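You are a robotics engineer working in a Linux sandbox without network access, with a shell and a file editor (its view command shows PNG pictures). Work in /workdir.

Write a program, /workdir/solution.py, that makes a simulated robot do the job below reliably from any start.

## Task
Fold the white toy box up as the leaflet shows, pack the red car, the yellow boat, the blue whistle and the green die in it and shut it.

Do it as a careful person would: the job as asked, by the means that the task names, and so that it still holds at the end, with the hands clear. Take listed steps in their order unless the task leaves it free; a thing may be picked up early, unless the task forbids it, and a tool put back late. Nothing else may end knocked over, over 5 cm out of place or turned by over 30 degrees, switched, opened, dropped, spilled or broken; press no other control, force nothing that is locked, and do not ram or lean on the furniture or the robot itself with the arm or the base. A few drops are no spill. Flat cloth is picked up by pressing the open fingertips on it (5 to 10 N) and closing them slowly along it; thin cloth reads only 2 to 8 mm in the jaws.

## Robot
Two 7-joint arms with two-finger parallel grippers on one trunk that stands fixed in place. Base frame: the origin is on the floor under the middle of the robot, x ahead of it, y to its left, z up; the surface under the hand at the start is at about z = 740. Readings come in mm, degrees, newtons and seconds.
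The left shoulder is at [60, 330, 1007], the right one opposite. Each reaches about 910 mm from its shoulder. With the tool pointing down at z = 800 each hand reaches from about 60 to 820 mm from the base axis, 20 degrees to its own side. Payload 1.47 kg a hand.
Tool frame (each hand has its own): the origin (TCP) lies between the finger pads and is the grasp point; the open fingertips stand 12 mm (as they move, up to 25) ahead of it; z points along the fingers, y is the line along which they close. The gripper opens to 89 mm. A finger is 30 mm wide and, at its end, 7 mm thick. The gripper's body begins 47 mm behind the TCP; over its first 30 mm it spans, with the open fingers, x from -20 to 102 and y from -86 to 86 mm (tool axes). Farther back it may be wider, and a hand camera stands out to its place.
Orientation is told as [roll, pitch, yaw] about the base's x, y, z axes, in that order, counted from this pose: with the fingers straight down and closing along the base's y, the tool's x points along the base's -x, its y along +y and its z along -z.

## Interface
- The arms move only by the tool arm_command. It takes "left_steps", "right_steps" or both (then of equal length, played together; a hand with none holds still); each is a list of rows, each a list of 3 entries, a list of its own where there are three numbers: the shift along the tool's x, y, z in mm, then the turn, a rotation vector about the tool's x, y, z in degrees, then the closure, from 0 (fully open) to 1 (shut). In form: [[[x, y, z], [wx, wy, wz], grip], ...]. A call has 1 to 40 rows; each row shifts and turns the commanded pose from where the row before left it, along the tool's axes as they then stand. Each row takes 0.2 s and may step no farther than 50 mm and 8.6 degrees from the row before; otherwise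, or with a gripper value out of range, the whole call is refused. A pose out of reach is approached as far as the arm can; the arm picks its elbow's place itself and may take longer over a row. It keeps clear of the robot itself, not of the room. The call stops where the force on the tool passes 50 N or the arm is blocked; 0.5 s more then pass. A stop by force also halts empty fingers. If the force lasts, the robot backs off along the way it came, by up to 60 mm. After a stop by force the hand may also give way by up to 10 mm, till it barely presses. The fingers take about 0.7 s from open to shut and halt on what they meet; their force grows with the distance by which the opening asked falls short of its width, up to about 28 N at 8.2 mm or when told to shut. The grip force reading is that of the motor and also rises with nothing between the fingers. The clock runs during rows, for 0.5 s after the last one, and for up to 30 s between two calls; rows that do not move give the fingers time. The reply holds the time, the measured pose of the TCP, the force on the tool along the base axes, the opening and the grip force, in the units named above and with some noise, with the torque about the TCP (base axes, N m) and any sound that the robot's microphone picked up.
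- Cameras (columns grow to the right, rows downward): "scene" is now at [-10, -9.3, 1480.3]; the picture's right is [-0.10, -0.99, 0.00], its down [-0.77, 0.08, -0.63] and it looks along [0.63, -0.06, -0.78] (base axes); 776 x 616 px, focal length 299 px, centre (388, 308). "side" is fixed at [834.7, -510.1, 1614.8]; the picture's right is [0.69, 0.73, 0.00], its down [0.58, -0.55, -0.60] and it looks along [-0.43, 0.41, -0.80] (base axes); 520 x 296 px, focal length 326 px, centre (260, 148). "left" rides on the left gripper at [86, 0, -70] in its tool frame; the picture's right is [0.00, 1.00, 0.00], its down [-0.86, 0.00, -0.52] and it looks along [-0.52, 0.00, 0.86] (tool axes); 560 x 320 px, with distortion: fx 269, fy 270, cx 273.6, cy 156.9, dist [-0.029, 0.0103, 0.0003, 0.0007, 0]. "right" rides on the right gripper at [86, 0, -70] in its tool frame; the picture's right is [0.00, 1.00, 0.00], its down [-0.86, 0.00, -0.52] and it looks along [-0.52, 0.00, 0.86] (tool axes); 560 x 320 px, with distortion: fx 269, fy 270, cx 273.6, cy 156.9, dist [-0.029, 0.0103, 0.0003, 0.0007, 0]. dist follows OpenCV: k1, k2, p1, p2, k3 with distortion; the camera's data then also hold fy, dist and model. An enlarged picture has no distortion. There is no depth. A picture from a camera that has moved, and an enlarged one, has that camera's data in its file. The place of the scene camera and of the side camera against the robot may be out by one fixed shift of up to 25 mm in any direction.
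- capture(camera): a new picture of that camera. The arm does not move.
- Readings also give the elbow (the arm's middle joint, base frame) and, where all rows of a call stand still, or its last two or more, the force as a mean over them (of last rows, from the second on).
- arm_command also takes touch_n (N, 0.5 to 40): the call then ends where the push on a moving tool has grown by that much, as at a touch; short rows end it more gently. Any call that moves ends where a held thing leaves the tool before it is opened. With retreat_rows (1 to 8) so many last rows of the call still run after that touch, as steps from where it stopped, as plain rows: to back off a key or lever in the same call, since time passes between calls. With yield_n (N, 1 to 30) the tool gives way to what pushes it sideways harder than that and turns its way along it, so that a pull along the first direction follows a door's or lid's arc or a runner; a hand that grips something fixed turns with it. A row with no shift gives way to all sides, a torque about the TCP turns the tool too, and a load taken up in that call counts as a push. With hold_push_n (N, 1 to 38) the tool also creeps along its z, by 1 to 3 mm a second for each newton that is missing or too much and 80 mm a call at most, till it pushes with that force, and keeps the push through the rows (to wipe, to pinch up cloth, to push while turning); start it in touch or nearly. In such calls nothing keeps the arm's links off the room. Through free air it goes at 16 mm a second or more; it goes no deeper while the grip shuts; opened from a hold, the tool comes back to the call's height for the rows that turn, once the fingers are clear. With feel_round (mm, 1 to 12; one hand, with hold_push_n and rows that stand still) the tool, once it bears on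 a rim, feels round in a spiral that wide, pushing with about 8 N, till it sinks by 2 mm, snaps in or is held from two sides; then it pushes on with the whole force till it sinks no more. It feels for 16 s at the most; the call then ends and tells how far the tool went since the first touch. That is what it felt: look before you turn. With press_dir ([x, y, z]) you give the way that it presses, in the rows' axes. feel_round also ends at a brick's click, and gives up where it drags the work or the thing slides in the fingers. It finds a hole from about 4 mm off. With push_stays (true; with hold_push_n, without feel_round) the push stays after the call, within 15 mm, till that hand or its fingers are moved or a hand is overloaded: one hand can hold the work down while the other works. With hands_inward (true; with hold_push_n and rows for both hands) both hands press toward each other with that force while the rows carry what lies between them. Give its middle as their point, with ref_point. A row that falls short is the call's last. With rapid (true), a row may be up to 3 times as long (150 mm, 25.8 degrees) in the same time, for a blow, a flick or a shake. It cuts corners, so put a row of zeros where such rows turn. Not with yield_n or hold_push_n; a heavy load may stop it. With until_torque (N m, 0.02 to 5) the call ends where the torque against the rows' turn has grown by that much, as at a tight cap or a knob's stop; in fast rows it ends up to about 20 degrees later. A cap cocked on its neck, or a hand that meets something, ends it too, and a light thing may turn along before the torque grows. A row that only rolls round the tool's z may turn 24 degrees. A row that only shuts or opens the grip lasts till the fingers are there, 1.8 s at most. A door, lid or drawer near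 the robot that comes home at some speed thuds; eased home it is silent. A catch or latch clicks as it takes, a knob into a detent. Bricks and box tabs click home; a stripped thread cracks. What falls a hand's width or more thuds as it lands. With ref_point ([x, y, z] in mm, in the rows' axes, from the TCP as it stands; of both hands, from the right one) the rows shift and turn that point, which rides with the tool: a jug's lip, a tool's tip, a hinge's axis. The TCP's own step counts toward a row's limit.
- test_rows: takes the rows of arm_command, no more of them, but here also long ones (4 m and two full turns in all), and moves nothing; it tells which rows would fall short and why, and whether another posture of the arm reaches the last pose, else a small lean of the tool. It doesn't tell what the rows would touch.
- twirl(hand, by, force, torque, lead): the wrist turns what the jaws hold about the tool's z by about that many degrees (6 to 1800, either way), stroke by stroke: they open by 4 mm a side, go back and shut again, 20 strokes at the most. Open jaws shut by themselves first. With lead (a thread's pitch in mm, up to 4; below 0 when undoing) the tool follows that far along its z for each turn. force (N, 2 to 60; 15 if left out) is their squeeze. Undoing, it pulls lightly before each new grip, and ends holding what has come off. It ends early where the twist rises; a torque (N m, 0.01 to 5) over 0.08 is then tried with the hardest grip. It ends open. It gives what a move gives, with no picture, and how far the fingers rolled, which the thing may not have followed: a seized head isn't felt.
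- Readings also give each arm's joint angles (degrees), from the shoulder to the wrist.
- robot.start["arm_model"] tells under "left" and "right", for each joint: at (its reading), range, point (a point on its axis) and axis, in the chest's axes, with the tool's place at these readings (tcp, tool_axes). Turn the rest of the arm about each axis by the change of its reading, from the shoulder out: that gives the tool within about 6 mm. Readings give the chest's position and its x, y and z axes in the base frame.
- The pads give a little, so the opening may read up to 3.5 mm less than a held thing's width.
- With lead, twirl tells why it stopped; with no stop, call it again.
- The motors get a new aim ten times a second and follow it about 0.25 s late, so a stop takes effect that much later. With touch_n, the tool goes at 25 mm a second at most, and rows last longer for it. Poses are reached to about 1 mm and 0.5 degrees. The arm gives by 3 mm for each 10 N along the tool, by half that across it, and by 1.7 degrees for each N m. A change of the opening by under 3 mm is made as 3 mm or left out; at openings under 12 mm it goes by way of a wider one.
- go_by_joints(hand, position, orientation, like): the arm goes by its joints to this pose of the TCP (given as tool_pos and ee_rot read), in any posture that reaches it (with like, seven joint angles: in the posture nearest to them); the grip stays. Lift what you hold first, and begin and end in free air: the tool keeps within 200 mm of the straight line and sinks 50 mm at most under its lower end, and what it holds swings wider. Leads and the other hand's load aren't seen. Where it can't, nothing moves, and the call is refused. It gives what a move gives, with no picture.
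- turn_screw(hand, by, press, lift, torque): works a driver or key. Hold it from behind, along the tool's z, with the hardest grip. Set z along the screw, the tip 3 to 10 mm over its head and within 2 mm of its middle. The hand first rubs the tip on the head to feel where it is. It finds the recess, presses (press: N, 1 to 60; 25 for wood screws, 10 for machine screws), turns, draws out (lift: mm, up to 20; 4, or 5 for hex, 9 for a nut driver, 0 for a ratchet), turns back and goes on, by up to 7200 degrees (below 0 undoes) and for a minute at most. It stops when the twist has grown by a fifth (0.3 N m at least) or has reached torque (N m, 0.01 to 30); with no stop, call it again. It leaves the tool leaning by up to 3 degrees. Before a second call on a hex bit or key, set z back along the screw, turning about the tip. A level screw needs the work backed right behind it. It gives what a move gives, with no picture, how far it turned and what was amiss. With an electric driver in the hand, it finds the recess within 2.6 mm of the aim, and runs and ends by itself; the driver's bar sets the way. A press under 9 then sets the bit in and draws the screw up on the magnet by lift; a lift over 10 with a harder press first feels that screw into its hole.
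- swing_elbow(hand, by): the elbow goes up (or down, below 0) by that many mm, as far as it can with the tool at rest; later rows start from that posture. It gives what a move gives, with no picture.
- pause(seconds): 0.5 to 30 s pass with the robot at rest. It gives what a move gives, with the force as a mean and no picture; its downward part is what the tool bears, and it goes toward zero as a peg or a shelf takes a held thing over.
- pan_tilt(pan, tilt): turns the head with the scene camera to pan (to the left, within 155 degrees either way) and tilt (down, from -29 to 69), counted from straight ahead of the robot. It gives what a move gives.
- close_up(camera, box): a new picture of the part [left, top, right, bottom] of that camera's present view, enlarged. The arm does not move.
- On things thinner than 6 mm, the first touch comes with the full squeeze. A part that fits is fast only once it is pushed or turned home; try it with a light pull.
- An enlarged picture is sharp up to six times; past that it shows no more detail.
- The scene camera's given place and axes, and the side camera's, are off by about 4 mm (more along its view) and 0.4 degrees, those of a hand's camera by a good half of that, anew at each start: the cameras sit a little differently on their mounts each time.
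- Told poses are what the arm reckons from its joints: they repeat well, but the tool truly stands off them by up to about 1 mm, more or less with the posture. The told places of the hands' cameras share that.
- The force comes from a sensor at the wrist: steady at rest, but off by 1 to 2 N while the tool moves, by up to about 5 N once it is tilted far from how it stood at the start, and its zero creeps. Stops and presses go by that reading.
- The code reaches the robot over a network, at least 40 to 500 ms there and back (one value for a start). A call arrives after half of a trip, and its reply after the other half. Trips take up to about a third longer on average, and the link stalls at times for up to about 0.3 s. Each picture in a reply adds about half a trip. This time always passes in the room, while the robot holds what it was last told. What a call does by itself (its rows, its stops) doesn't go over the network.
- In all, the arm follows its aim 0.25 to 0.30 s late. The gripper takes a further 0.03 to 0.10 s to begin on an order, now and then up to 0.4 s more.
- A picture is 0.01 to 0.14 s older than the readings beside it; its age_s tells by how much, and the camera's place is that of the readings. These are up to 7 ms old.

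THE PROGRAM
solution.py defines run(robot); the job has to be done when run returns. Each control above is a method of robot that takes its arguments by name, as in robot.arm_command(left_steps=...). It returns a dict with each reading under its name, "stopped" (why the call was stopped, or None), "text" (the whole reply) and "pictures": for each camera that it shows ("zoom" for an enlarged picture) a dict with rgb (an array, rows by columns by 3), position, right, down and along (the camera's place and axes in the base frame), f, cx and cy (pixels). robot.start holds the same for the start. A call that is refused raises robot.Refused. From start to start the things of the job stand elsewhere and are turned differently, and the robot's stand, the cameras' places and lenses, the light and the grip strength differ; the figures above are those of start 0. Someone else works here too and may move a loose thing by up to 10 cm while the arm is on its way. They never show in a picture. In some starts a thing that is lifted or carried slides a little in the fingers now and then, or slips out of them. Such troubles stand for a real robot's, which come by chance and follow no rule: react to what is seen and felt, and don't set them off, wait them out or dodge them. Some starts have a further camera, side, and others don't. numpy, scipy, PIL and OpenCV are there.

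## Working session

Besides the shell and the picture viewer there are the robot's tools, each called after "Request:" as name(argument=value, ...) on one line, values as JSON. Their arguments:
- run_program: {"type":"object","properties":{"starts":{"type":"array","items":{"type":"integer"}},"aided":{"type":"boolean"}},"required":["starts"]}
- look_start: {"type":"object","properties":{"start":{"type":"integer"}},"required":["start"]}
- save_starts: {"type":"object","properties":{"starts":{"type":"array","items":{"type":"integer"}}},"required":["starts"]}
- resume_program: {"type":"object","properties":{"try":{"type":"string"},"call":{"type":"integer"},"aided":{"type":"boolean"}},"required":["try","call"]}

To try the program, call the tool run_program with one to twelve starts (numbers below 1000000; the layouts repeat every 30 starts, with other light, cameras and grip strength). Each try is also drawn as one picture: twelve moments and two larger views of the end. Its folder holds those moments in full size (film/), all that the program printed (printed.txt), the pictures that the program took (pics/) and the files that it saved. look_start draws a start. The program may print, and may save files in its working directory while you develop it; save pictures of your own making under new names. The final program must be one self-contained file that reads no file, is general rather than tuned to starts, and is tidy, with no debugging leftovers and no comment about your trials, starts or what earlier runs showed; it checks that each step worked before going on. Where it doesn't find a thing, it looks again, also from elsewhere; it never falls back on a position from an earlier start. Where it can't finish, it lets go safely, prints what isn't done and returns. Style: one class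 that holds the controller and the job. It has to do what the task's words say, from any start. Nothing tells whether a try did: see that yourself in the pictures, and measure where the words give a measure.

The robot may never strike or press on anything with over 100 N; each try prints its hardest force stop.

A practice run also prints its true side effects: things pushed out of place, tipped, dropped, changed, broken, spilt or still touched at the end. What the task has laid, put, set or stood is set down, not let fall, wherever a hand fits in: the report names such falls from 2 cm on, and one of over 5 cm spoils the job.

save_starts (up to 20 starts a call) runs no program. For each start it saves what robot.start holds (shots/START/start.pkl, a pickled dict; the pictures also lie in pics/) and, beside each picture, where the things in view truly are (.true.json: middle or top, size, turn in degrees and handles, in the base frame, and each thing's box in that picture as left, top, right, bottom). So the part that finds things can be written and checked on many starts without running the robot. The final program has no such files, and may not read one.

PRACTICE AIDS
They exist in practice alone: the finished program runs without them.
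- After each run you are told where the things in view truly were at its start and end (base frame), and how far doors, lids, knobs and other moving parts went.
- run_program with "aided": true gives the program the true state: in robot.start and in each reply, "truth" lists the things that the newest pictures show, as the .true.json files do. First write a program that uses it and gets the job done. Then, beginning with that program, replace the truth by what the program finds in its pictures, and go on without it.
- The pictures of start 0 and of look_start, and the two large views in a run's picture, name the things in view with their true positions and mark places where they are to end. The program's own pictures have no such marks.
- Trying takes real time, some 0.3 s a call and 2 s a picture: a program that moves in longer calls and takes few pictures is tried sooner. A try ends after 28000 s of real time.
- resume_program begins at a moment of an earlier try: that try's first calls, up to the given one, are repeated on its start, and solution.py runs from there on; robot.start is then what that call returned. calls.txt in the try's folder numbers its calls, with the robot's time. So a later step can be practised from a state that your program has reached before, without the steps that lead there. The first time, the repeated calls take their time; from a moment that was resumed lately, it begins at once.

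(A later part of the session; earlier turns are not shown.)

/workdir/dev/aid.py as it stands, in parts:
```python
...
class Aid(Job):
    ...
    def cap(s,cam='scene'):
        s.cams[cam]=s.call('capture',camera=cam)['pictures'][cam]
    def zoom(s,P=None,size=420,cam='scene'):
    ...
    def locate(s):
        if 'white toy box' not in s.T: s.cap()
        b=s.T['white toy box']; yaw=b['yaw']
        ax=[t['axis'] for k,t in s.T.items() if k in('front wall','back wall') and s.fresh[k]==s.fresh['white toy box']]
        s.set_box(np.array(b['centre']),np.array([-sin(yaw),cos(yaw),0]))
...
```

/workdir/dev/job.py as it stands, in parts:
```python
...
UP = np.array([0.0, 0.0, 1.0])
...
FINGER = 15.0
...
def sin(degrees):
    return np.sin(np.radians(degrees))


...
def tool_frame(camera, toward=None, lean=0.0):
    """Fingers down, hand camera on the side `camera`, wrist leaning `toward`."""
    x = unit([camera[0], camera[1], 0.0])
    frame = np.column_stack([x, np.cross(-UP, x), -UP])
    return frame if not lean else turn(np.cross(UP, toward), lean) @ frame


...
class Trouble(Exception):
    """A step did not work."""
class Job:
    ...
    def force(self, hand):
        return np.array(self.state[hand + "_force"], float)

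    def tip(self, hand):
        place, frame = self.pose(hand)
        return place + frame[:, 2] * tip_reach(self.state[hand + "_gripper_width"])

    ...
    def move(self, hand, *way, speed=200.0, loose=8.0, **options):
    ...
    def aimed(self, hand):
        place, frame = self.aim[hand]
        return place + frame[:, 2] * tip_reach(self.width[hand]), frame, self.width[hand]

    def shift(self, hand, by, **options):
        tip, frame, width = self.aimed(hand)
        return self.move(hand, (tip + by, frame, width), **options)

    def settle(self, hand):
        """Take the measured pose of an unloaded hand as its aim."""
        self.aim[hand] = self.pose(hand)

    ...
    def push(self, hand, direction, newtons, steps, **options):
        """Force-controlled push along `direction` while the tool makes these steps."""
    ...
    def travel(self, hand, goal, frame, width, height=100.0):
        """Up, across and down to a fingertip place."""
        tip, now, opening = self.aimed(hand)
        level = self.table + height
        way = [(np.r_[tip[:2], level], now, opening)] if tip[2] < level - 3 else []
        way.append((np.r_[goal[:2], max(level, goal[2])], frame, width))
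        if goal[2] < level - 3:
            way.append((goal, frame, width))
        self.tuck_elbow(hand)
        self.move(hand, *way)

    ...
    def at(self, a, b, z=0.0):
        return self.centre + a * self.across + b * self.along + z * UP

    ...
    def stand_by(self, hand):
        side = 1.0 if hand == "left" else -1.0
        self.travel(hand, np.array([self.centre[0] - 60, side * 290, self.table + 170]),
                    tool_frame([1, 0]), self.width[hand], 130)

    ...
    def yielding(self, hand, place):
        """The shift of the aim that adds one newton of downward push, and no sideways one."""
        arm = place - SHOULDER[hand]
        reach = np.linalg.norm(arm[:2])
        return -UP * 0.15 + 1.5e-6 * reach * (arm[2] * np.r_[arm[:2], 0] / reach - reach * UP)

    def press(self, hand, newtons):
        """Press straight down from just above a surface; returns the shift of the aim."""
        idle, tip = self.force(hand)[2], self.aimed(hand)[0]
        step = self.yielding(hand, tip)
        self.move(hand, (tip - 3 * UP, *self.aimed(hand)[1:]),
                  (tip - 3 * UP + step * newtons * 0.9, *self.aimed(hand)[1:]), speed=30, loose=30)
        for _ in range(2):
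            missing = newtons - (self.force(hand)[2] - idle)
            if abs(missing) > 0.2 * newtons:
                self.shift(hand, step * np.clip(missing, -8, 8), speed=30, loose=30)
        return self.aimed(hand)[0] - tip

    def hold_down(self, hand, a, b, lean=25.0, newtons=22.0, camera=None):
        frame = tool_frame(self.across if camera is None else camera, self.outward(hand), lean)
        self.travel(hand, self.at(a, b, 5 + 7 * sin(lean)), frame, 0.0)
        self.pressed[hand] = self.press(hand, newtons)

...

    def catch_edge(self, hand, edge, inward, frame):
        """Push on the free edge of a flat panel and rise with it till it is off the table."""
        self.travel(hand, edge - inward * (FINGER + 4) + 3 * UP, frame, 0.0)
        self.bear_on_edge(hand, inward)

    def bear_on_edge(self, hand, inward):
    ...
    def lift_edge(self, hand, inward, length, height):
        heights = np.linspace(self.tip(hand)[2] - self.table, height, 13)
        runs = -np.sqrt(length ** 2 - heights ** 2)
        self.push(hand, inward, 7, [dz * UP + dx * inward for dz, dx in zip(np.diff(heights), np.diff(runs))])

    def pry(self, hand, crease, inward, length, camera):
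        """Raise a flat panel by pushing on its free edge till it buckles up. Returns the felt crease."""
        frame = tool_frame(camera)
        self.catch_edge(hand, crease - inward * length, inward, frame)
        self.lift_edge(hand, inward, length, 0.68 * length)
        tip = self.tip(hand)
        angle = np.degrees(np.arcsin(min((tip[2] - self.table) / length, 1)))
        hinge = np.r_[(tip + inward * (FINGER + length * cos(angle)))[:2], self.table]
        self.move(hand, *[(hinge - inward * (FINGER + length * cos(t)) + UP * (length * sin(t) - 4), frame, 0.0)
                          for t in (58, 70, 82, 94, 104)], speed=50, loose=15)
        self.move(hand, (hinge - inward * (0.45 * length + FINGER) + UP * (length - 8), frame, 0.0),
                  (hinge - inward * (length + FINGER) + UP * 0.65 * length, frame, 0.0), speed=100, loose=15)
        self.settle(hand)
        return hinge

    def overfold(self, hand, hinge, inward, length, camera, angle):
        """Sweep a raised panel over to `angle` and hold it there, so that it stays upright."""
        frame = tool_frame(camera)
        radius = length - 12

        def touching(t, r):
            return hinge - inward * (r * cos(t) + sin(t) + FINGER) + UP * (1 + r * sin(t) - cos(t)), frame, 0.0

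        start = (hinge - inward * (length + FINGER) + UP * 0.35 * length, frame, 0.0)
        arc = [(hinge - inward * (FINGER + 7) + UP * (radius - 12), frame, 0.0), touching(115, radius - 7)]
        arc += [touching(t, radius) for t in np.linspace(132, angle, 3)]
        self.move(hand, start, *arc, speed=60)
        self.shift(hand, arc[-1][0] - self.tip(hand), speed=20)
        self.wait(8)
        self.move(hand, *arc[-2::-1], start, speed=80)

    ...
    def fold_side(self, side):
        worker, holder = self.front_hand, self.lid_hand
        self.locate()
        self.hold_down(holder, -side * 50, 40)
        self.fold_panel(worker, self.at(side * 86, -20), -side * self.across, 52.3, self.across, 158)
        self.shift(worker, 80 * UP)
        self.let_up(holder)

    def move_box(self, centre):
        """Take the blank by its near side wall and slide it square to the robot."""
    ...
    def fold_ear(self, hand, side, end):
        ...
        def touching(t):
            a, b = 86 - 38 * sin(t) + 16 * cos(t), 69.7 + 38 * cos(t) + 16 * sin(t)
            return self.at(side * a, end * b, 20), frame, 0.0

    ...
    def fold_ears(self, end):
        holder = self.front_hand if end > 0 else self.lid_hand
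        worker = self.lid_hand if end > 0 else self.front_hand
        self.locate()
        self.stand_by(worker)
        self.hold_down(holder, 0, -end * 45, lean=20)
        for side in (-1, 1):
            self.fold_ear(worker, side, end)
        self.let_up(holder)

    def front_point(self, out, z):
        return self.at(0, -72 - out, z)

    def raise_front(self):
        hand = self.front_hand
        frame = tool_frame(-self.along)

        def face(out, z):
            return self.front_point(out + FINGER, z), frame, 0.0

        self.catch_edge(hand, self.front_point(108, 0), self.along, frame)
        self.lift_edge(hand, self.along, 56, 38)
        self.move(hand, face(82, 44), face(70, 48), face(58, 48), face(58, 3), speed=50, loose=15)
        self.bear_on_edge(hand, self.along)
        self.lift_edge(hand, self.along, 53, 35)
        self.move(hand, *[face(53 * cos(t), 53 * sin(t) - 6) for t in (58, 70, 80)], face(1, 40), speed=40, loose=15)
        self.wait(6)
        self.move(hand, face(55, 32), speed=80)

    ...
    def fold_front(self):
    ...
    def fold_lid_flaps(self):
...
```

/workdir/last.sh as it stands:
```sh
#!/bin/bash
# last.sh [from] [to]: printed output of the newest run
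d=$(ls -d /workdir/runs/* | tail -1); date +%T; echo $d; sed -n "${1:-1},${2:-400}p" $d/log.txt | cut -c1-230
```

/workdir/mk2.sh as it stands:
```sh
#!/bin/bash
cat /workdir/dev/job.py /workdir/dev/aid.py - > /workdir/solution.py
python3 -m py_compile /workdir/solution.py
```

```bash
cd /workdir && python3 - <<'EOF'
s=open('dev/job.py').read()
a=s.index('    def catch_edge('); b=s.index('        tip = self.tip(hand)\n        angle = ')
s=s[:a]+'''    def lift_edge(self, hand, edge, inward, length, frame):
        """Push on the free edge of a lying panel and rise with it, so that it buckles up to about 43 degrees."""
        start = edge - inward * (FINGER + 4) + 3 * UP
        for attempt in range(4):
            self.travel(hand, start, frame, 0.0, height=100 if attempt == 0 else 0)
            self.press(hand, 3)
            self.push(hand, inward, 10, [np.zeros(3)] * 8)
            felt = self.tip(hand)
            heights = np.r_[np.linspace(felt[2] - self.table - 6, 8, 7), np.linspace(11, 0.68 * length, 9)]
            runs = -np.sqrt(length ** 2 - np.maximum(heights, 0) ** 2)
            if (felt - start) @ inward < 14:
                self.push(hand, inward, 10, [dz * UP + dx * inward for dz, dx in zip(np.diff(heights), np.diff(runs))])
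                if (self.tip(hand) - felt) @ inward < 0.27 * length + 7:
                    return
            print("slipped")
            self.move(hand, (np.r_[start[:2], max(self.tip(hand)[2], self.table + 12)] - inward * 6, frame, 0.0), speed=80)
        raise Trouble("a panel keeps slipping off the finger")

    def pry(self, hand, crease, inward, length, camera):
        """Raise a flat panel past upright. Returns the felt crease."""
        frame = tool_frame(camera)
        self.lift_edge(hand, crease - inward * length, inward, length, frame)
'''+s[b:]
s=s.replace('''        for _ in range(2):
            missing = newtons - (self.force(hand)[2] - idle)
            if abs(missing) > 0.2 * newtons:''','''        for _ in range(2):
            missing = newtons - (self.force(hand)[2] - idle)
            if abs(missing) > 2 + 0.2 * newtons:''')
s=s.replace('''        self.move(hand, start, *arc, speed=60)
        self.shift(hand, arc[-1][0] - self.tip(hand), speed=20)
''','''        self.move(hand, start, *arc, speed=60, loose=15)
''')
s=s.replace("self.move(hand, *arc[-2::-1], start, speed=80)","self.move(hand, *arc[-2::-1], start, speed=80)")
s=s.replace("52.3, self.across, 158)","52.3, self.across, 157)")
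s=s.replace("return self.at(side * a, end * b, 20), frame, 0.0","return self.at(side * a, end * b, 11), frame, 0.0")
s=s.replace('''        self.catch_edge(hand, self.front_point(108, 0), self.along, frame)
        self.lift_edge(hand, self.along, 56, 38)
        self.move(hand, face(82, 44), face(70, 48), face(58, 48), face(58, 3), speed=50, loose=15)
        self.bear_on_edge(hand, self.along)
        self.lift_edge(hand, self.along, 53, 35)
''','''        self.lift_edge(hand, self.front_point(108, 0), self.along, 56, frame)
        self.move(hand, face(82, 44), face(70, 48), face(58, 48), face(58, 3), speed=50, loose=15)
        self.lift_edge(hand, self.front_point(54, 0), self.along, 53, frame)
''')
s=s.replace('''        level = self.table + height
        way = [(np.r_[tip[:2], level], now, opening)] if tip[2] < level - 3 else []''','''        level = self.table + height
        if np.linalg.norm((goal - tip)[:2]) < 8 and np.allclose(frame, now, atol=0.03):
            return self.move(hand, (goal, frame, width))
        way = [(np.r_[tip[:2], level], now, opening)] if tip[2] < level - 3 else []''')
s=s.replace("self.travel(hand, start, frame, 0.0, height=100 if attempt == 0 else 0)","self.travel(hand, start, frame, 0.0)")
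open('dev/job.py','w').write(s)
EOF
./mk2.sh <<'EOF'
def body(j):
    j.cap(); j.locate()
    j.fold_side(-1); j.stand_by(j.lid_hand)
    j.move_box(np.array([520,50.]))
    j.fold_side(1)
    j.fold_ears(-1)
    j.fold_ears(1)
    j.fold_front(); j.zoom()
    j.fold_lid_flaps(); j.zoom()
EOF
```

```text
(no output)
```

Request:
resume_program(try="029_start1", call=2, aided=true)

```text
start 1: the program ran to its end; ended at 60 s after 24 calls; force stops 0; side effects: order box is still touched; picture: runs/030_start1/film.png
truly, at the start (base frame, mm): white toy box middle [557.0, 73.0, 741.0], turned 179.0 degrees; red car middle [514.0, 417.0, 749.0], turned -73.0 degrees; white toy box inside top [557.0, 72.0, 742.0], turned 179.0 degrees; yellow boat middle [820.0, -345.0, 750.0], turned -41.0 degrees; blue whistle middle [647.0, -408.0, 748.0], turned -94.0 degrees; green die middle [678.0, 366.0, 750.0], turned 95.0 degrees; white toy box inner wall middle [561.0, 227.0, 741.0], turned to -0.0 degrees (shut 90.0, open 0.0); white toy box right front ear middle [448.0, 174.0, 741.0], turned to -0.0 degrees (shut 90.0, open 0.0); white toy box wall top middle [560.0, 199.0, 741.0], turned to -0.0 degrees (shut 90.0, open 0.0); white toy box front wall middle [559.0, 171.0, 741.0], turned to -0.0 degrees (shut 90.0, open 0.0); white toy box right lid wing middle [450.0, -121.0, 741.0], turned to 0.0 degrees (shut 90.0, open 0.0); white toy box lid flap middle [550.0, -210.0, 741.0], turned to 0.0 degrees (shut 90.0, open 0.0); white toy box right side middle [445.0, 75.0, 741.0], turned to -0.0 degrees (shut 90.0, open 0.0); white toy box left front ear middle [671.0, 169.0, 741.0], turned to -0.0 degrees (shut 90.0, open 0.0); white toy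 box lid middle [552.0, -120.0, 741.0], turned to 0.0 degrees (shut 90.0, open 0.0); white toy box right back ear middle [443.0, -22.0, 741.0], turned to 0.0 degrees (shut 90.0, open 0.0)
truly, at the end (base frame, mm): white toy box middle [564.0, 74.0, 741.0], turned 176.0 degrees; red car middle [514.0, 417.0, 749.0], turned -73.0 degrees; white toy box inside top [564.0, 73.0, 742.0], turned 176.0 degrees; yellow boat middle [820.0, -345.0, 750.0], turned -41.0 degrees; blue whistle middle [647.0, -408.0, 748.0], turned -94.0 degrees; green die middle [678.0, 366.0, 750.0], turned 95.0 degrees; white toy box back wall middle [557.0, -24.0, 741.0], turned to 0.1 degrees (shut 90.0, open 0.0); white toy box left back ear middle [668.0, -32.0, 741.0], turned to 0.1 degrees (shut 90.0, open 0.0); white toy box right side middle [454.0, 82.0, 752.0], turned to 23.8 degrees (shut 90.0, open 0.0); white toy box left side middle [676.0, 66.0, 741.0], turned to 0.1 degrees (shut 90.0, open 0.0); white toy box right front ear middle [462.0, 181.0, 751.0], turned to -0.0 degrees (shut 90.0, open 0.0); white toy box right back ear middle [447.0, -15.0, 751.0], turned to 0.1 degrees (shut 90.0, open 0.0); white toy box lid middle [550.0, -118.0, 741.0], turned to -0.1 degrees (shut 90.0, open 0.0); white toy box left lid wing middle [652.0, -129.0, 741.0], turned to 0.0 degrees (shut 90.0, open 0.0); white toy box front wall middle [571.0, 172.0, 741.0], turned to 0.2 degrees (shut 90.0, open 0.0); white toy box left front ear middle [682.0, 164.0, 741.0], turned to -0.0 degrees (shut 90.0, open 0.0)
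truly, parts that move: white toy box inner wall turns from 90 (shut) to 0 (open) degrees: -0 at the start, -0 to -0 on the way, -0 at the end; white toy box right front ear turns from 90 (shut) to 0 (open) degrees: -0 at the start, -0 to -0 on the way, -0 at the end; white toy box wall top turns from 90 (shut) to 0 (open) degrees: -0 at the start, -0 to -0 on the way, -0 at the end; white toy box front wall turns from 90 (shut) to 0 (open) degrees: -0 at the start, -0 to 0.2 on the way, 0.2 at the end; white toy box right lid wing turns from 90 (shut) to 0 (open) degrees: 0 at the start, 0 to 0 on the way, 0 at the end; white toy box lid flap turns from 90 (shut) to 0 (open) degrees: 0 at the start, 0 to 0 on the way, 0 at the end; white toy box right side turns from 90 (shut) to 0 (open) degrees: -0 at the start, -0 to 54.2 on the way, 23.8 at the end; white toy box left front ear turns from 90 (shut) to 0 (open) degrees: -0 at the start, -0 to -0 on the way, -0 at the end

ANGLES Rs=23.8 Ls=0.1 fw=0.2 top=-0.0 in=-0.0 bw=0.1 lid=-0.1 flap=0.0 Lw=0.0 Rw=0.0 Lfe=-0.0 Rfe=-0.0 Lbe=0.1 Rbe=0.1
```

```bash
cd /workdir && ./last.sh | cut -c1-150
```

```text
10:12:30
/workdir/runs/030_start1
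1 8s capture L[0 0 0] R[0 0 0]  box[557  73 741] 179/0  [('taken', '')]
2 13s r[50.7 39.8  7.9] w0 e246 L[0 0 0] R[1 0 0]    
3 14s r[50.5 40.1  2.6] w0 e247 L[0 0 0] R[-1 -1 16]    
4 18s l[-155.1  -20.8    2.5] w0 e282 L[0 0 0] R[-1 -1 16]    
5 19s l[-155.2  -20.7    0.2] w0 e281 L[-1 -1  3] R[-1 -1 16]    
6 22s l[-152.3  -20.1    0.2] w0 e281 L[-10   1   9] R[ 0  0 15]  box[558  73 741] 179/0  
7 26s l[-99.  -21.7  40.8] w0 e285 L[0 0 0] R[ 3  1 14]  box[560  73 741] 178/0  
slipped
8 27s l[-163.9  -19.6   39.8] w0 e292 L[0 0 0] R[ 3  0 14]    
9 28s l[-156.9  -18.8    2.4] w0 e281 L[0 0 0] R[ 2  0 15]    
10 30s l[-157.2  -19.4    0.1] w0 e281 L[-1  1  5] R[ 3  1 14]    
11 32s l[-149.3  -19.4    0. ] w0 e280 L[-11   1  10] R[ 3  1 14]    
12 36s l[-97.8 -20.2  39.1] w0 e284 L[0 0 0] R[ 4  1 14]  box[562  74 741] 177/0  
slipped
13 38s l[-163.9  -19.9   38.9] w0 e292 L[0 0 0] R[ 4  1 14]    
14 39s l[-157.7  -19.4    3.5] w0 e282 L[0 0 0] R[ 4  1 14]    
15 41s l[-157.4  -19.9    0.2] w0 e281 L[-1  1  2] R[ 4  0 14]    
16 43s l[-147.7  -20.3    0.1] w0 e280 L[-11   2   8] R[ 4  1 13]    
17 47s l[-107.1  -20.3   41. ] w0 e286 L[0 0 0] R[ 4  1 14] Rs=3 box[563  74 741] 176/0  
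slipped
18 49s l[-163.4  -19.5   41. ] w0 e292 L[0 0 0] R[ 4  0 14]    
19 50s l[-157.   -19.7    2.8] w0 e282 L[0 0 0] R[ 4  1 14]    
20 52s l[-157.   -19.6    0.2] w0 e281 L[0 1 2] R[ 4  0 14]    
21 54s l[-146.3  -20.4    0.4] w0 e280 L[-10   2   8] R[ 4  1 14]    
22 58s l[-124.7  -20.    39.8] w0 e287 L[-2  0  0] R[ 4  1 14] Rs=54 box[564  74 741] 176/0  
slipped
23 59s l[-162.9  -19.3   41.1] w0 e292 L[0 0 0] R[ 4  0 14] Rs=24   
^^^^^^^^^^^^^^^^^^^^^^^^^^^^^^^^^^^^^^^^^^^^^
  File "solution.py", line 271, in fold_panel
    hinge = self.pry(hand, crease, inward, length, camera)
  File "solution.py", line 244, in pry
    self.lift_edge(hand, crease - inward * length, inward, length, frame)
    ~~~~~~~~~~~~~~^^^^^^^^^^^^^^^^^^^^^^^^^^^^^^^^^^^^^^^^^^^^^^^^^^^^^^^
  File "solution.py", line 239, in lift_edge
    raise Trouble("a panel keeps slipping off the finger")
<run_path>.Trouble: a panel keeps slipping off the finger

ANGLES Rs=23.8 Ls=0.1 fw=0.2 top=-0.0 in=-0.0 bw=0.1 lid=-0.1 flap=0.0 Lw=0.0 Rw=0.0 Lfe=-0.0 Rfe=-0.0 Lbe=0.1 Rbe=0.1
```

```bash
cd /workdir && ./mk2.sh <<'EOF'
def body(j):
    j.cap(); j.locate(); j.verbose=False
    h='left'; inward=j.across
    for i in range(26):
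        t=j.tip(h); F=j.force(h); z=t[2]-740; Fh=-F@inward; ang=j.T['right side']['now']
        print('a %.1f z %.1f Fh %.1f Fv %.1f Rs %.1f slip %.1f'%((t-j.centre)@inward,z,Fh,F[2],ang,z-52.3*sin(ang)))
        if i>3 and ang<1 and z>4: break
        dz=1.0 if z<6 else 1.6
        dx=np.clip((9-Fh)*0.15,-1,1)+dz*z/np.sqrt(52.3**2-z*z)+(0.4*dz if F[2]>1 else 0)
        j.shift(h,dz*UP+dx*inward,speed=20,loose=40)
EOF
```

```text
(no output)
```

Request:
resume_program(try="029_start1", call=10, aided=true)

```text
start 1: the program ran to its end; ended at 40 s after 15 calls; force stops 0; side effects: order box is still touched; picture: runs/031_start1/film.png
truly, at the start (base frame, mm): white toy box middle [557.0, 73.0, 741.0], turned 179.0 degrees; red car middle [514.0, 417.0, 749.0], turned -73.0 degrees; white toy box inside top [557.0, 72.0, 742.0], turned 179.0 degrees; yellow boat middle [820.0, -345.0, 750.0], turned -41.0 degrees; blue whistle middle [647.0, -408.0, 748.0], turned -94.0 degrees; green die middle [678.0, 366.0, 750.0], turned 95.0 degrees; white toy box inner wall middle [561.0, 227.0, 741.0], turned to -0.0 degrees (shut 90.0, open 0.0); white toy box right front ear middle [448.0, 174.0, 741.0], turned to -0.0 degrees (shut 90.0, open 0.0); white toy box wall top middle [560.0, 199.0, 741.0], turned to -0.0 degrees (shut 90.0, open 0.0); white toy box front wall middle [559.0, 171.0, 741.0], turned to -0.0 degrees (shut 90.0, open 0.0); white toy box right lid wing middle [450.0, -121.0, 741.0], turned to 0.0 degrees (shut 90.0, open 0.0); white toy box lid flap middle [550.0, -210.0, 741.0], turned to 0.0 degrees (shut 90.0, open 0.0); white toy box right side middle [445.0, 75.0, 741.0], turned to -0.0 degrees (shut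 90.0, open 0.0); white toy box left front ear middle [671.0, 169.0, 741.0], turned to -0.0 degrees (shut 90.0, open 0.0); white toy box lid middle [552.0, -120.0, 741.0], turned to 0.0 degrees (shut 90.0, open 0.0); white toy box right back ear middle [443.0, -22.0, 741.0], turned to 0.0 degrees (shut 90.0, open 0.0)
truly, at the end (base frame, mm): white toy box middle [560.0, 73.0, 741.0], turned 178.0 degrees; red car middle [514.0, 417.0, 749.0], turned -73.0 degrees; white toy box inside top [560.0, 71.0, 742.0], turned 178.0 degrees; yellow boat middle [820.0, -345.0, 750.0], turned -41.0 degrees; blue whistle middle [647.0, -408.0, 748.0], turned -94.0 degrees; green die middle [678.0, 366.0, 750.0], turned 95.0 degrees; white toy box right side middle [448.0, 76.0, 741.0], turned to 0.0 degrees (shut 90.0, open 0.0); white toy box back wall middle [556.0, -26.0, 741.0], turned to 0.1 degrees (shut 90.0, open 0.0); white toy box left back ear middle [668.0, -29.0, 741.0], turned to 0.1 degrees (shut 90.0, open 0.0); white toy box left side middle [672.0, 69.0, 741.0], turned to 0.1 degrees (shut 90.0, open 0.0); white toy box right front ear middle [452.0, 175.0, 741.0], turned to -0.0 degrees (shut 90.0, open 0.0); white toy box right back ear middle [445.0, -21.0, 741.0], turned to 0.1 degrees (shut 90.0, open 0.0); white toy box lid middle [553.0, -120.0, 741.0], turned to -0.1 degrees (shut 90.0, open 0.0); white toy box left lid wing middle [655.0, -127.0, 741.0], turned to 0.0 degrees (shut 90.0, open 0.0); white toy box front wall middle [563.0, 171.0, 741.0], turned to -0.0 degrees (shut 90.0, open 0.0); white toy box left front ear middle [675.0, 168.0, 741.0], turned to -0.0 degrees (shut 90.0, open 0.0)
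truly, parts that move: white toy box inner wall turns from 90 (shut) to 0 (open) degrees: -0 at the start, -0 to -0 on the way, -0 at the end; white toy box right front ear turns from 90 (shut) to 0 (open) degrees: -0 at the start, -0 to -0 on the way, -0 at the end; white toy box wall top turns from 90 (shut) to 0 (open) degrees: -0 at the start, -0 to -0 on the way, -0 at the end; white toy box front wall turns from 90 (shut) to 0 (open) degrees: -0 at the start, -0 to -0 on the way, -0 at the end; white toy box right lid wing turns from 90 (shut) to 0 (open) degrees: 0 at the start, 0 to 0 on the way, 0 at the end; white toy box lid flap turns from 90 (shut) to 0 (open) degrees: 0 at the start, 0 to 0 on the way, 0 at the end; white toy box right side turns from 90 (shut) to 0 (open) degrees: -0 at the start, -0 to 10.3 on the way, 0 at the end; white toy box left front ear turns from 90 (shut) to 0 (open) degrees: -0 at the start, -0 to -0 on the way, -0 at the end
a -143.2 z 14.8 Fh 0.5 Fv -0.4 Rs 0.0 slip 14.8
ANGLES Rs=0.0 Ls=0.1 fw=-0.0 bw=0.1 lid=-0.1 Lw=0.0 Lfe=-0.0 Rfe=-0.0 Lbe=0.1 Rbe=0.1
```

```bash
cd /workdir && ./last.sh | cut -c1-150
```

```text
10:15:31
/workdir/runs/031_start1
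1 24s capture L[-7  0  6] R[ 0  0 20]  box[557  73 741] 179/0  [('taken', '')]
a -152.8 z 0.3 Fh 6.7 Fv 5.8 Rs -0.0 slip 0.3
a -152.6 z 0.4 Fh 7.4 Fv 4.4 Rs -0.0 slip 0.4
a -152.4 z 0.4 Fh 6.2 Fv 1.9 Rs 0.0 slip 0.4
a -152.1 z 0.3 Fh 7.4 Fv 0.9 Rs 0.0 slip 0.3
a -151.7 z 0.7 Fh 7.2 Fv -0.2 Rs 0.6 slip 0.2
a -151.7 z 1.6 Fh 5.9 Fv -0.4 Rs 1.4 slip 0.3
a -151.3 z 2.2 Fh 7.4 Fv -0.1 Rs 2.1 slip 0.3
a -150.9 z 3.2 Fh 7.4 Fv -0.3 Rs 3.3 slip 0.2
a -150.5 z 4.5 Fh 7.2 Fv -0.3 Rs 4.6 slip 0.3
a -150.4 z 4.6 Fh 7.0 Fv -0.3 Rs 4.7 slip 0.3
a -150.1 z 5.5 Fh 7.0 Fv -0.4 Rs 5.9 slip 0.1
a -149.8 z 6.7 Fh 7.0 Fv -0.3 Rs 7.0 slip 0.3
a -149.7 z 8.7 Fh 6.9 Fv -0.5 Rs 9.2 slip 0.4
a -149.2 z 9.6 Fh 8.3 Fv -0.3 Rs 10.3 slip 0.3
a -143.2 z 14.8 Fh 0.5 Fv -0.4 Rs 0.0 slip 14.8
ANGLES Rs=0.0 Ls=0.1 fw=-0.0 bw=0.1 lid=-0.1 Lw=0.0 Lfe=-0.0 Rfe=-0.0 Lbe=0.1 Rbe=0.1
```

```bash
cd /workdir && ./mk2.sh <<'EOF'
def attempt(j,name,frame,front,dz0,goal,b=-20):
    h='left'; j.locate(); inward=j.across
    j.travel(h,j.at(-138.3-front-3,b,3+dz0),frame,0.,30)
    j.press(h,2)
    for i in range(10):
        Fh=-j.force(h)@inward
        if Fh>goal-1: break
        j.shift(h,inward*np.clip((goal-Fh)*.25,0,1.2),speed=20,loose=40)
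    out=[]; z0=j.tip(h)[2]; c0=j.T['white toy box']['centre'][0]
    for i in range(26):
        t=j.tip(h); F=j.force(h); z=t[2]-z0; Fh=-F@inward; ang=j.T['right side']['now']
        out.append('%.0f/%.0f'%(ang,Fh))
        if (ang<1 and z>3) or ang>15: break
        dz=1.8
        dx=np.clip((goal-Fh)*0.15,-1,1)+dz*z/np.sqrt(52.3**2-z*z)+(0.4*dz if F[2]>1 else 0)
        j.shift(h,dz*UP+dx*inward,speed=20,loose=40)
    print(name,' '.join(out),'moved',j.T['white toy box']['centre'][0]-c0,'slip %.1f'%(z-52.3*sin(ang)))
    j.shift(h,-inward*12+3*UP,speed=60,loose=40); j.settle(h)
def body(j):
    j.cap(); j.locate(); j.verbose=False
    j.shift('left',np.array([-8,0,6.]),loose=40); j.settle('left')
    j.shift('right',j.yielding('right',j.tip('right'))*14,loose=40,speed=20); print(j.force('right'))
    fr=tool_frame(j.across)
    attempt(j,'4.5',fr,15,0,4.5)
    attempt(j,'4.5',fr,15,0,4.5)
    attempt(j,'8',fr,15,0,8)
    attempt(j,'8 b0',fr,15,0,8,0)
    attempt(j,'6 lean',tool_frame(j.across,j.across,8),15,2.1,6)
    attempt(j,'6 back',tool_frame([0,1],j.across,10),5,.6,6)
EOF
```

```text
(no output)
```

Request:
resume_program(try="029_start1", call=10, aided=true)

```text
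start 1: the program ran to its end; ended at 179 s after 132 calls; force stops 0; side effects: order box is still touched; picture: runs/032_start1/film.png
truly, at the start (base frame, mm): white toy box middle [557.0, 73.0, 741.0], turned 179.0 degrees; red car middle [514.0, 417.0, 749.0], turned -73.0 degrees; white toy box inside top [557.0, 72.0, 742.0], turned 179.0 degrees; yellow boat middle [820.0, -345.0, 750.0], turned -41.0 degrees; blue whistle middle [647.0, -408.0, 748.0], turned -94.0 degrees; green die middle [678.0, 366.0, 750.0], turned 95.0 degrees; white toy box inner wall middle [561.0, 227.0, 741.0], turned to -0.0 degrees (shut 90.0, open 0.0); white toy box right front ear middle [448.0, 174.0, 741.0], turned to -0.0 degrees (shut 90.0, open 0.0); white toy box wall top middle [560.0, 199.0, 741.0], turned to -0.0 degrees (shut 90.0, open 0.0); white toy box front wall middle [559.0, 171.0, 741.0], turned to -0.0 degrees (shut 90.0, open 0.0); white toy box right lid wing middle [450.0, -121.0, 741.0], turned to 0.0 degrees (shut 90.0, open 0.0); white toy box lid flap middle [550.0, -210.0, 741.0], turned to 0.0 degrees (shut 90.0, open 0.0); white toy box right side middle [445.0, 75.0, 741.0], turned to -0.0 degrees (shut 90.0, open 0.0); white toy box left front ear middle [671.0, 169.0, 741.0], turned to -0.0 degrees (shut 90.0, open 0.0); white toy box lid middle [552.0, -120.0, 741.0], turned to 0.0 degrees (shut 90.0, open 0.0); white toy box right back ear middle [443.0, -22.0, 741.0], turned to 0.0 degrees (shut 90.0, open 0.0)
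truly, at the end (base frame, mm): white toy box middle [560.0, 73.0, 741.0], turned 178.0 degrees; red car middle [514.0, 417.0, 749.0], turned -73.0 degrees; white toy box inside top [560.0, 72.0, 742.0], turned 178.0 degrees; yellow boat middle [820.0, -345.0, 750.0], turned -41.0 degrees; blue whistle middle [647.0, -408.0, 748.0], turned -94.0 degrees; white toy box right side middle [448.0, 78.0, 742.0], turned to 2.4 degrees (shut 90.0, open 0.0); white toy box back wall middle [556.0, -25.0, 741.0], turned to 0.2 degrees (shut 90.0, open 0.0); white toy box left back ear middle [668.0, -28.0, 741.0], turned to 0.3 degrees (shut 90.0, open 0.0); white toy box left side middle [672.0, 69.0, 741.0], turned to 0.3 degrees (shut 90.0, open 0.0); white toy box right front ear middle [452.0, 176.0, 742.0], turned to -0.0 degrees (shut 90.0, open 0.0); white toy box right back ear middle [445.0, -20.0, 742.0], turned to 0.1 degrees (shut 90.0, open 0.0); white toy box lid middle [553.0, -119.0, 741.0], turned to -0.2 degrees (shut 90.0, open 0.0); white toy box left lid wing middle [655.0, -127.0, 741.0], turned to 0.0 degrees (shut 90.0, open 0.0); white toy box front wall middle [563.0, 172.0, 741.0], turned to -0.0 degrees (shut 90.0, open 0.0); white toy box left front ear middle [675.0, 168.0, 741.0], turned to -0.0 degrees (shut 90.0, open 0.0); white toy box wall top middle [564.0, 200.0, 741.0], turned to -0.0 degrees (shut 90.0, open 0.0)
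truly, parts that move: white toy box inner wall turns from 90 (shut) to 0 (open) degrees: -0 at the start, -0 to -0 on the way, -0 at the end; white toy box right front ear turns from 90 (shut) to 0 (open) degrees: -0 at the start, -0 to -0 on the way, -0 at the end; white toy box wall top turns from 90 (shut) to 0 (open) degrees: -0 at the start, -0 to -0 on the way, -0 at the end; white toy box front wall turns from 90 (shut) to 0 (open) degrees: -0 at the start, -0 to -0 on the way, -0 at the end; white toy box right lid wing turns from 90 (shut) to 0 (open) degrees: 0 at the start, 0 to 0 on the way, 0 at the end; white toy box lid flap turns from 90 (shut) to 0 (open) degrees: 0 at the start, 0 to 0 on the way, 0 at the end; white toy box right side turns from 90 (shut) to 0 (open) degrees: -0 at the start, -0 to 17.3 on the way, 2.4 at the end; white toy box left front ear turns from 90 (shut) to 0 (open) degrees: -0 at the start, -0 to -0 on the way, -0 at the end
6 back 2/5 3/4 5/5 7/5 8/5 10/4 12/5 15/5 16/5 moved 1.0 slip -2.6
ANGLES Rs=2.4 Ls=0.3 fw=-0.0 top=-0.0 bw=0.2 lid=-0.2 Lw=0.0 Lfe=-0.0 Rfe=-0.0 Lbe=0.3 Rbe=0.1
```

```bash
cd /workdir && ./last.sh | cut -c1-250
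```

```text
10:23:37
/workdir/runs/032_start1
1 24s capture L[-7  0  6] R[ 0  0 20]  box[557  73 741] 179/0  [('taken', '')]
[-2.7 -1.6 34.3]
4.5 0/4 0/4 1/4 3/3 5/3 1/0 1/0 1/0 1/0 1/0 1/0 1/0 1/0 1/0 1/0 1/0 1/0 1/0 1/0 1/-0 1/0 1/0 1/0 1/-0 1/0 1/0 moved 1.0 slip 43.1
4.5 1/4 2/3 4/3 5/3 6/4 8/4 10/4 12/4 15/4 17/4 moved 0.0 slip -0.9
8 1/7 1/8 1/8 3/8 5/8 7/8 9/6 11/7 13/7 15/7 moved 1.0 slip -1.1
8 b0 2/8 2/9 2/7 4/7 6/8 8/8 10/6 11/8 13/8 16/8 moved 0.0 slip -1.3
6 lean 2/5 2/5 2/5 4/5 6/5 8/5 9/5 11/5 13/5 15/5 17/5 moved 0.0 slip -1.2
6 back 2/5 3/4 5/5 7/5 8/5 10/4 12/5 15/5 16/5 moved 1.0 slip -2.6
ANGLES Rs=2.4 Ls=0.3 fw=-0.0 top=-0.0 bw=0.2 lid=-0.2 Lw=0.0 Lfe=-0.0 Rfe=-0.0 Lbe=0.3 Rbe=0.1
```

```bash
cd /workdir && python3 - <<'EOF'
s=open('dev/job.py').read()
a=s.index('    def lift_edge('); b=s.index('    def pry(')
s=s[:a]+'''    def lift_edge(self, hand, edge, inward, length, frame):
        """Push on the free edge of a lying panel and rise with it, so that it buckles up to about 43 degrees."""
        start = edge - inward * (FINGER + 4) + 3 * UP
        for _ in range(6):
            self.travel(hand, start, frame, 0.0)
            idle = self.force(hand)
            self.press(hand, 3)
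            self.push(hand, inward, 7, [np.zeros(3)] * 7)
            if self.ride_up(hand, inward, length, idle):
                return
            print("slipped")
            self.settle(hand)
            self.move(hand, (np.r_[start[:2], self.tip(hand)[2] + 4] - inward * 3, frame, 0.0), speed=80)
        raise Trouble("a panel keeps slipping off the finger")

    def ride_up(self, hand, inward, length, idle):
        """Follow the arc of a panel's edge with a steady push. False if the edge slips off."""
        ground = self.tip(hand)[2]
        while True:
            force, height = self.force(hand) - idle, max(self.tip(hand)[2] - ground, 0)
            if height > 0.62 * length:
                return -force @ inward > 1.5
            if -force @ inward < 2:
                return False
            heights = height + (np.linspace(0, min(9, 0.68 * length - height), 5) if height > 1 else np.array([0, 2.5]))
            runs = np.sqrt(length ** 2 - height ** 2) - np.sqrt(length ** 2 - heights ** 2)
            firmer = np.clip(0.2 * (8 + force @ inward), -0.6, 1) + (0.2 * force[2] * inward[0] if height <= 1 else 0)
            tip, frame, width = self.aimed(hand)
            self.move(hand, *[(tip + (z - height) * UP + (run + firmer) * inward, frame, width)
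                              for z, run in zip(heights[1:], runs[1:])], speed=30, loose=40)

'''+s[b:]
s=s.replace("lean=25.0, newtons=22.0, camera=None","lean=25.0, newtons=32.0, camera=None")
s=s.replace("self.hold_down(holder, 0, -end * 45, lean=20)","self.hold_down(holder, 0, -end * 45, lean=20, newtons=12)")
s=s.replace("if abs(missing) > 2 + 0.2 * newtons:","if abs(missing) > 2 + 0.05 * newtons:").replace("step * newtons * 0.9","step * newtons").replace("np.clip(missing, -8, 8)","np.clip(missing, -12, 12)").replace("speed=30, loose=30)","speed=30, loose=45)")
open('dev/job.py','w').write(s)
EOF
./mk2.sh <<'EOF'
def body(j):
    j.cap(); j.locate()
    j.fold_side(-1); j.stand_by(j.lid_hand)
    j.move_box(np.array([520,50.]))
    j.fold_side(1)
    j.fold_ears(-1)
    j.fold_ears(1)
    j.fold_front(); j.zoom()
    j.fold_lid_flaps(); j.zoom()
EOF
```

```text
(no output)
```

Request:
resume_program(try="029_start1", call=2, aided=true)

```text
start 1: the program ran to its end; ended at 308 s after 135 calls; force stops 0; side effects: order box is still touched; order box inner is still touched; picture: runs/033_start1/film.png
truly, at the start (base frame, mm): white toy box middle [557.0, 73.0, 741.0], turned 179.0 degrees; red car middle [514.0, 417.0, 749.0], turned -73.0 degrees; white toy box inside top [557.0, 72.0, 742.0], turned 179.0 degrees; yellow boat middle [820.0, -345.0, 750.0], turned -41.0 degrees; blue whistle middle [647.0, -408.0, 748.0], turned -94.0 degrees; green die middle [678.0, 366.0, 750.0], turned 95.0 degrees; white toy box inner wall middle [561.0, 227.0, 741.0], turned to -0.0 degrees (shut 90.0, open 0.0); white toy box right front ear middle [448.0, 174.0, 741.0], turned to -0.0 degrees (shut 90.0, open 0.0); white toy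 box wall top middle [560.0, 199.0, 741.0], turned to -0.0 degrees (shut 90.0, open 0.0); white toy box front wall middle [559.0, 171.0, 741.0], turned to -0.0 degrees (shut 90.0, open 0.0); white toy box right lid wing middle [450.0, -121.0, 741.0], turned to 0.0 degrees (shut 90.0, open 0.0); white toy box lid flap middle [550.0, -210.0, 741.0], turned to 0.0 degrees (shut 90.0, open 0.0); white toy box right side middle [445.0, 75.0, 741.0], turned to -0.0 degrees (shut 90.0, open 0.0); white toy box left front ear middle [671.0, 169.0, 741.0], turned to -0.0 degrees (shut 90.0, open 0.0); white toy box lid middle [552.0, -120.0, 741.0], turned to 0.0 degrees (shut 90.0, open 0.0); white toy box right back ear middle [443.0, -22.0, 741.0], turned to 0.0 degrees (shut 90.0, open 0.0)
truly, at the end (base frame, mm): white toy box middle [523.0, 46.0, 741.0], turned 179.0 degrees; red car middle [514.0, 417.0, 749.0], turned -73.0 degrees; white toy box inside top [523.0, 45.0, 742.0], turned 179.0 degrees; yellow boat middle [820.0, -345.0, 750.0], turned -41.0 degrees; blue whistle middle [647.0, -408.0, 748.0], turned -94.0 degrees; green die middle [678.0, 366.0, 750.0], turned 95.0 degrees; white toy box inner wall middle [525.0, 175.0, 790.0], turned to 48.1 degrees (shut 90.0, open 0.0); white toy box wall top middle [525.0, 168.0, 763.0], turned to 5.9 degrees (shut 90.0, open 0.0); white toy box back wall middle [521.0, -52.0, 741.0], turned to 0.3 degrees (shut 90.0, open 0.0); white toy box front wall middle [525.0, 142.0, 752.0], turned to 23.9 degrees (shut 90.0, open 0.0); white toy box right back ear middle [460.0, -24.0, 770.0], turned to 87.2 degrees (shut 90.0, open 0.0); white toy box left back ear middle [588.0, -25.0, 773.0], turned to 90.0 degrees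 (shut 90.0, open 0.0); white toy box left front ear middle [590.0, 125.0, 773.0], turned to 69.6 degrees (shut 90.0, open 0.0); white toy box right front ear middle [463.0, 123.0, 771.0], turned to 76.7 degrees (shut 90.0, open 0.0); white toy box right side middle [433.0, 47.0, 767.0], turned to 81.7 degrees (shut 90.0, open 0.0); white toy box left side middle [616.0, 44.0, 766.0], turned to 75.1 degrees (shut 90.0, open 0.0)
truly, parts that move: white toy box inner wall turns from 90 (shut) to 0 (open) degrees: -0 at the start, -0 to 80.5 on the way, 48.1 at the end; white toy box right front ear turns from 90 (shut) to 0 (open) degrees: -0 at the start, -51.3 to 130.2 on the way, 76.7 at the end; white toy box wall top turns from 90 (shut) to 0 (open) degrees: -0 at the start, -0 to 17.3 on the way, 5.9 at the end; white toy box front wall turns from 90 (shut) to 0 (open) degrees: -0 at the start, -0.1 to 49.6 on the way, 23.9 at the end; white toy box right lid wing turns from 90 (shut) to 0 (open) degrees: 0 at the start, 0 to 0 on the way, 0 at the end; white toy box lid flap turns from 90 (shut) to 0 (open) degrees: 0 at the start, 0 to 0 on the way, 0 at the end; white toy box right side turns from 90 (shut) to 0 (open) degrees: -0 at the start, -0 to 155.3 on the way, 81.7 at the end; white toy box left front ear turns from 90 (shut) to 0 (open) degrees: -0 at the start, -27.7 to 118.9 on the way, 69.6 at the end

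ANGLES Rs=81.7 Ls=75.1 fw=23.9 top=5.9 in=48.1 bw=0.3 lid=-0.2 flap=0.0 Lw=0.0 Rw=0.0 Lfe=69.6 Rfe=76.7 Lbe=90.0 Rbe=87.2
```

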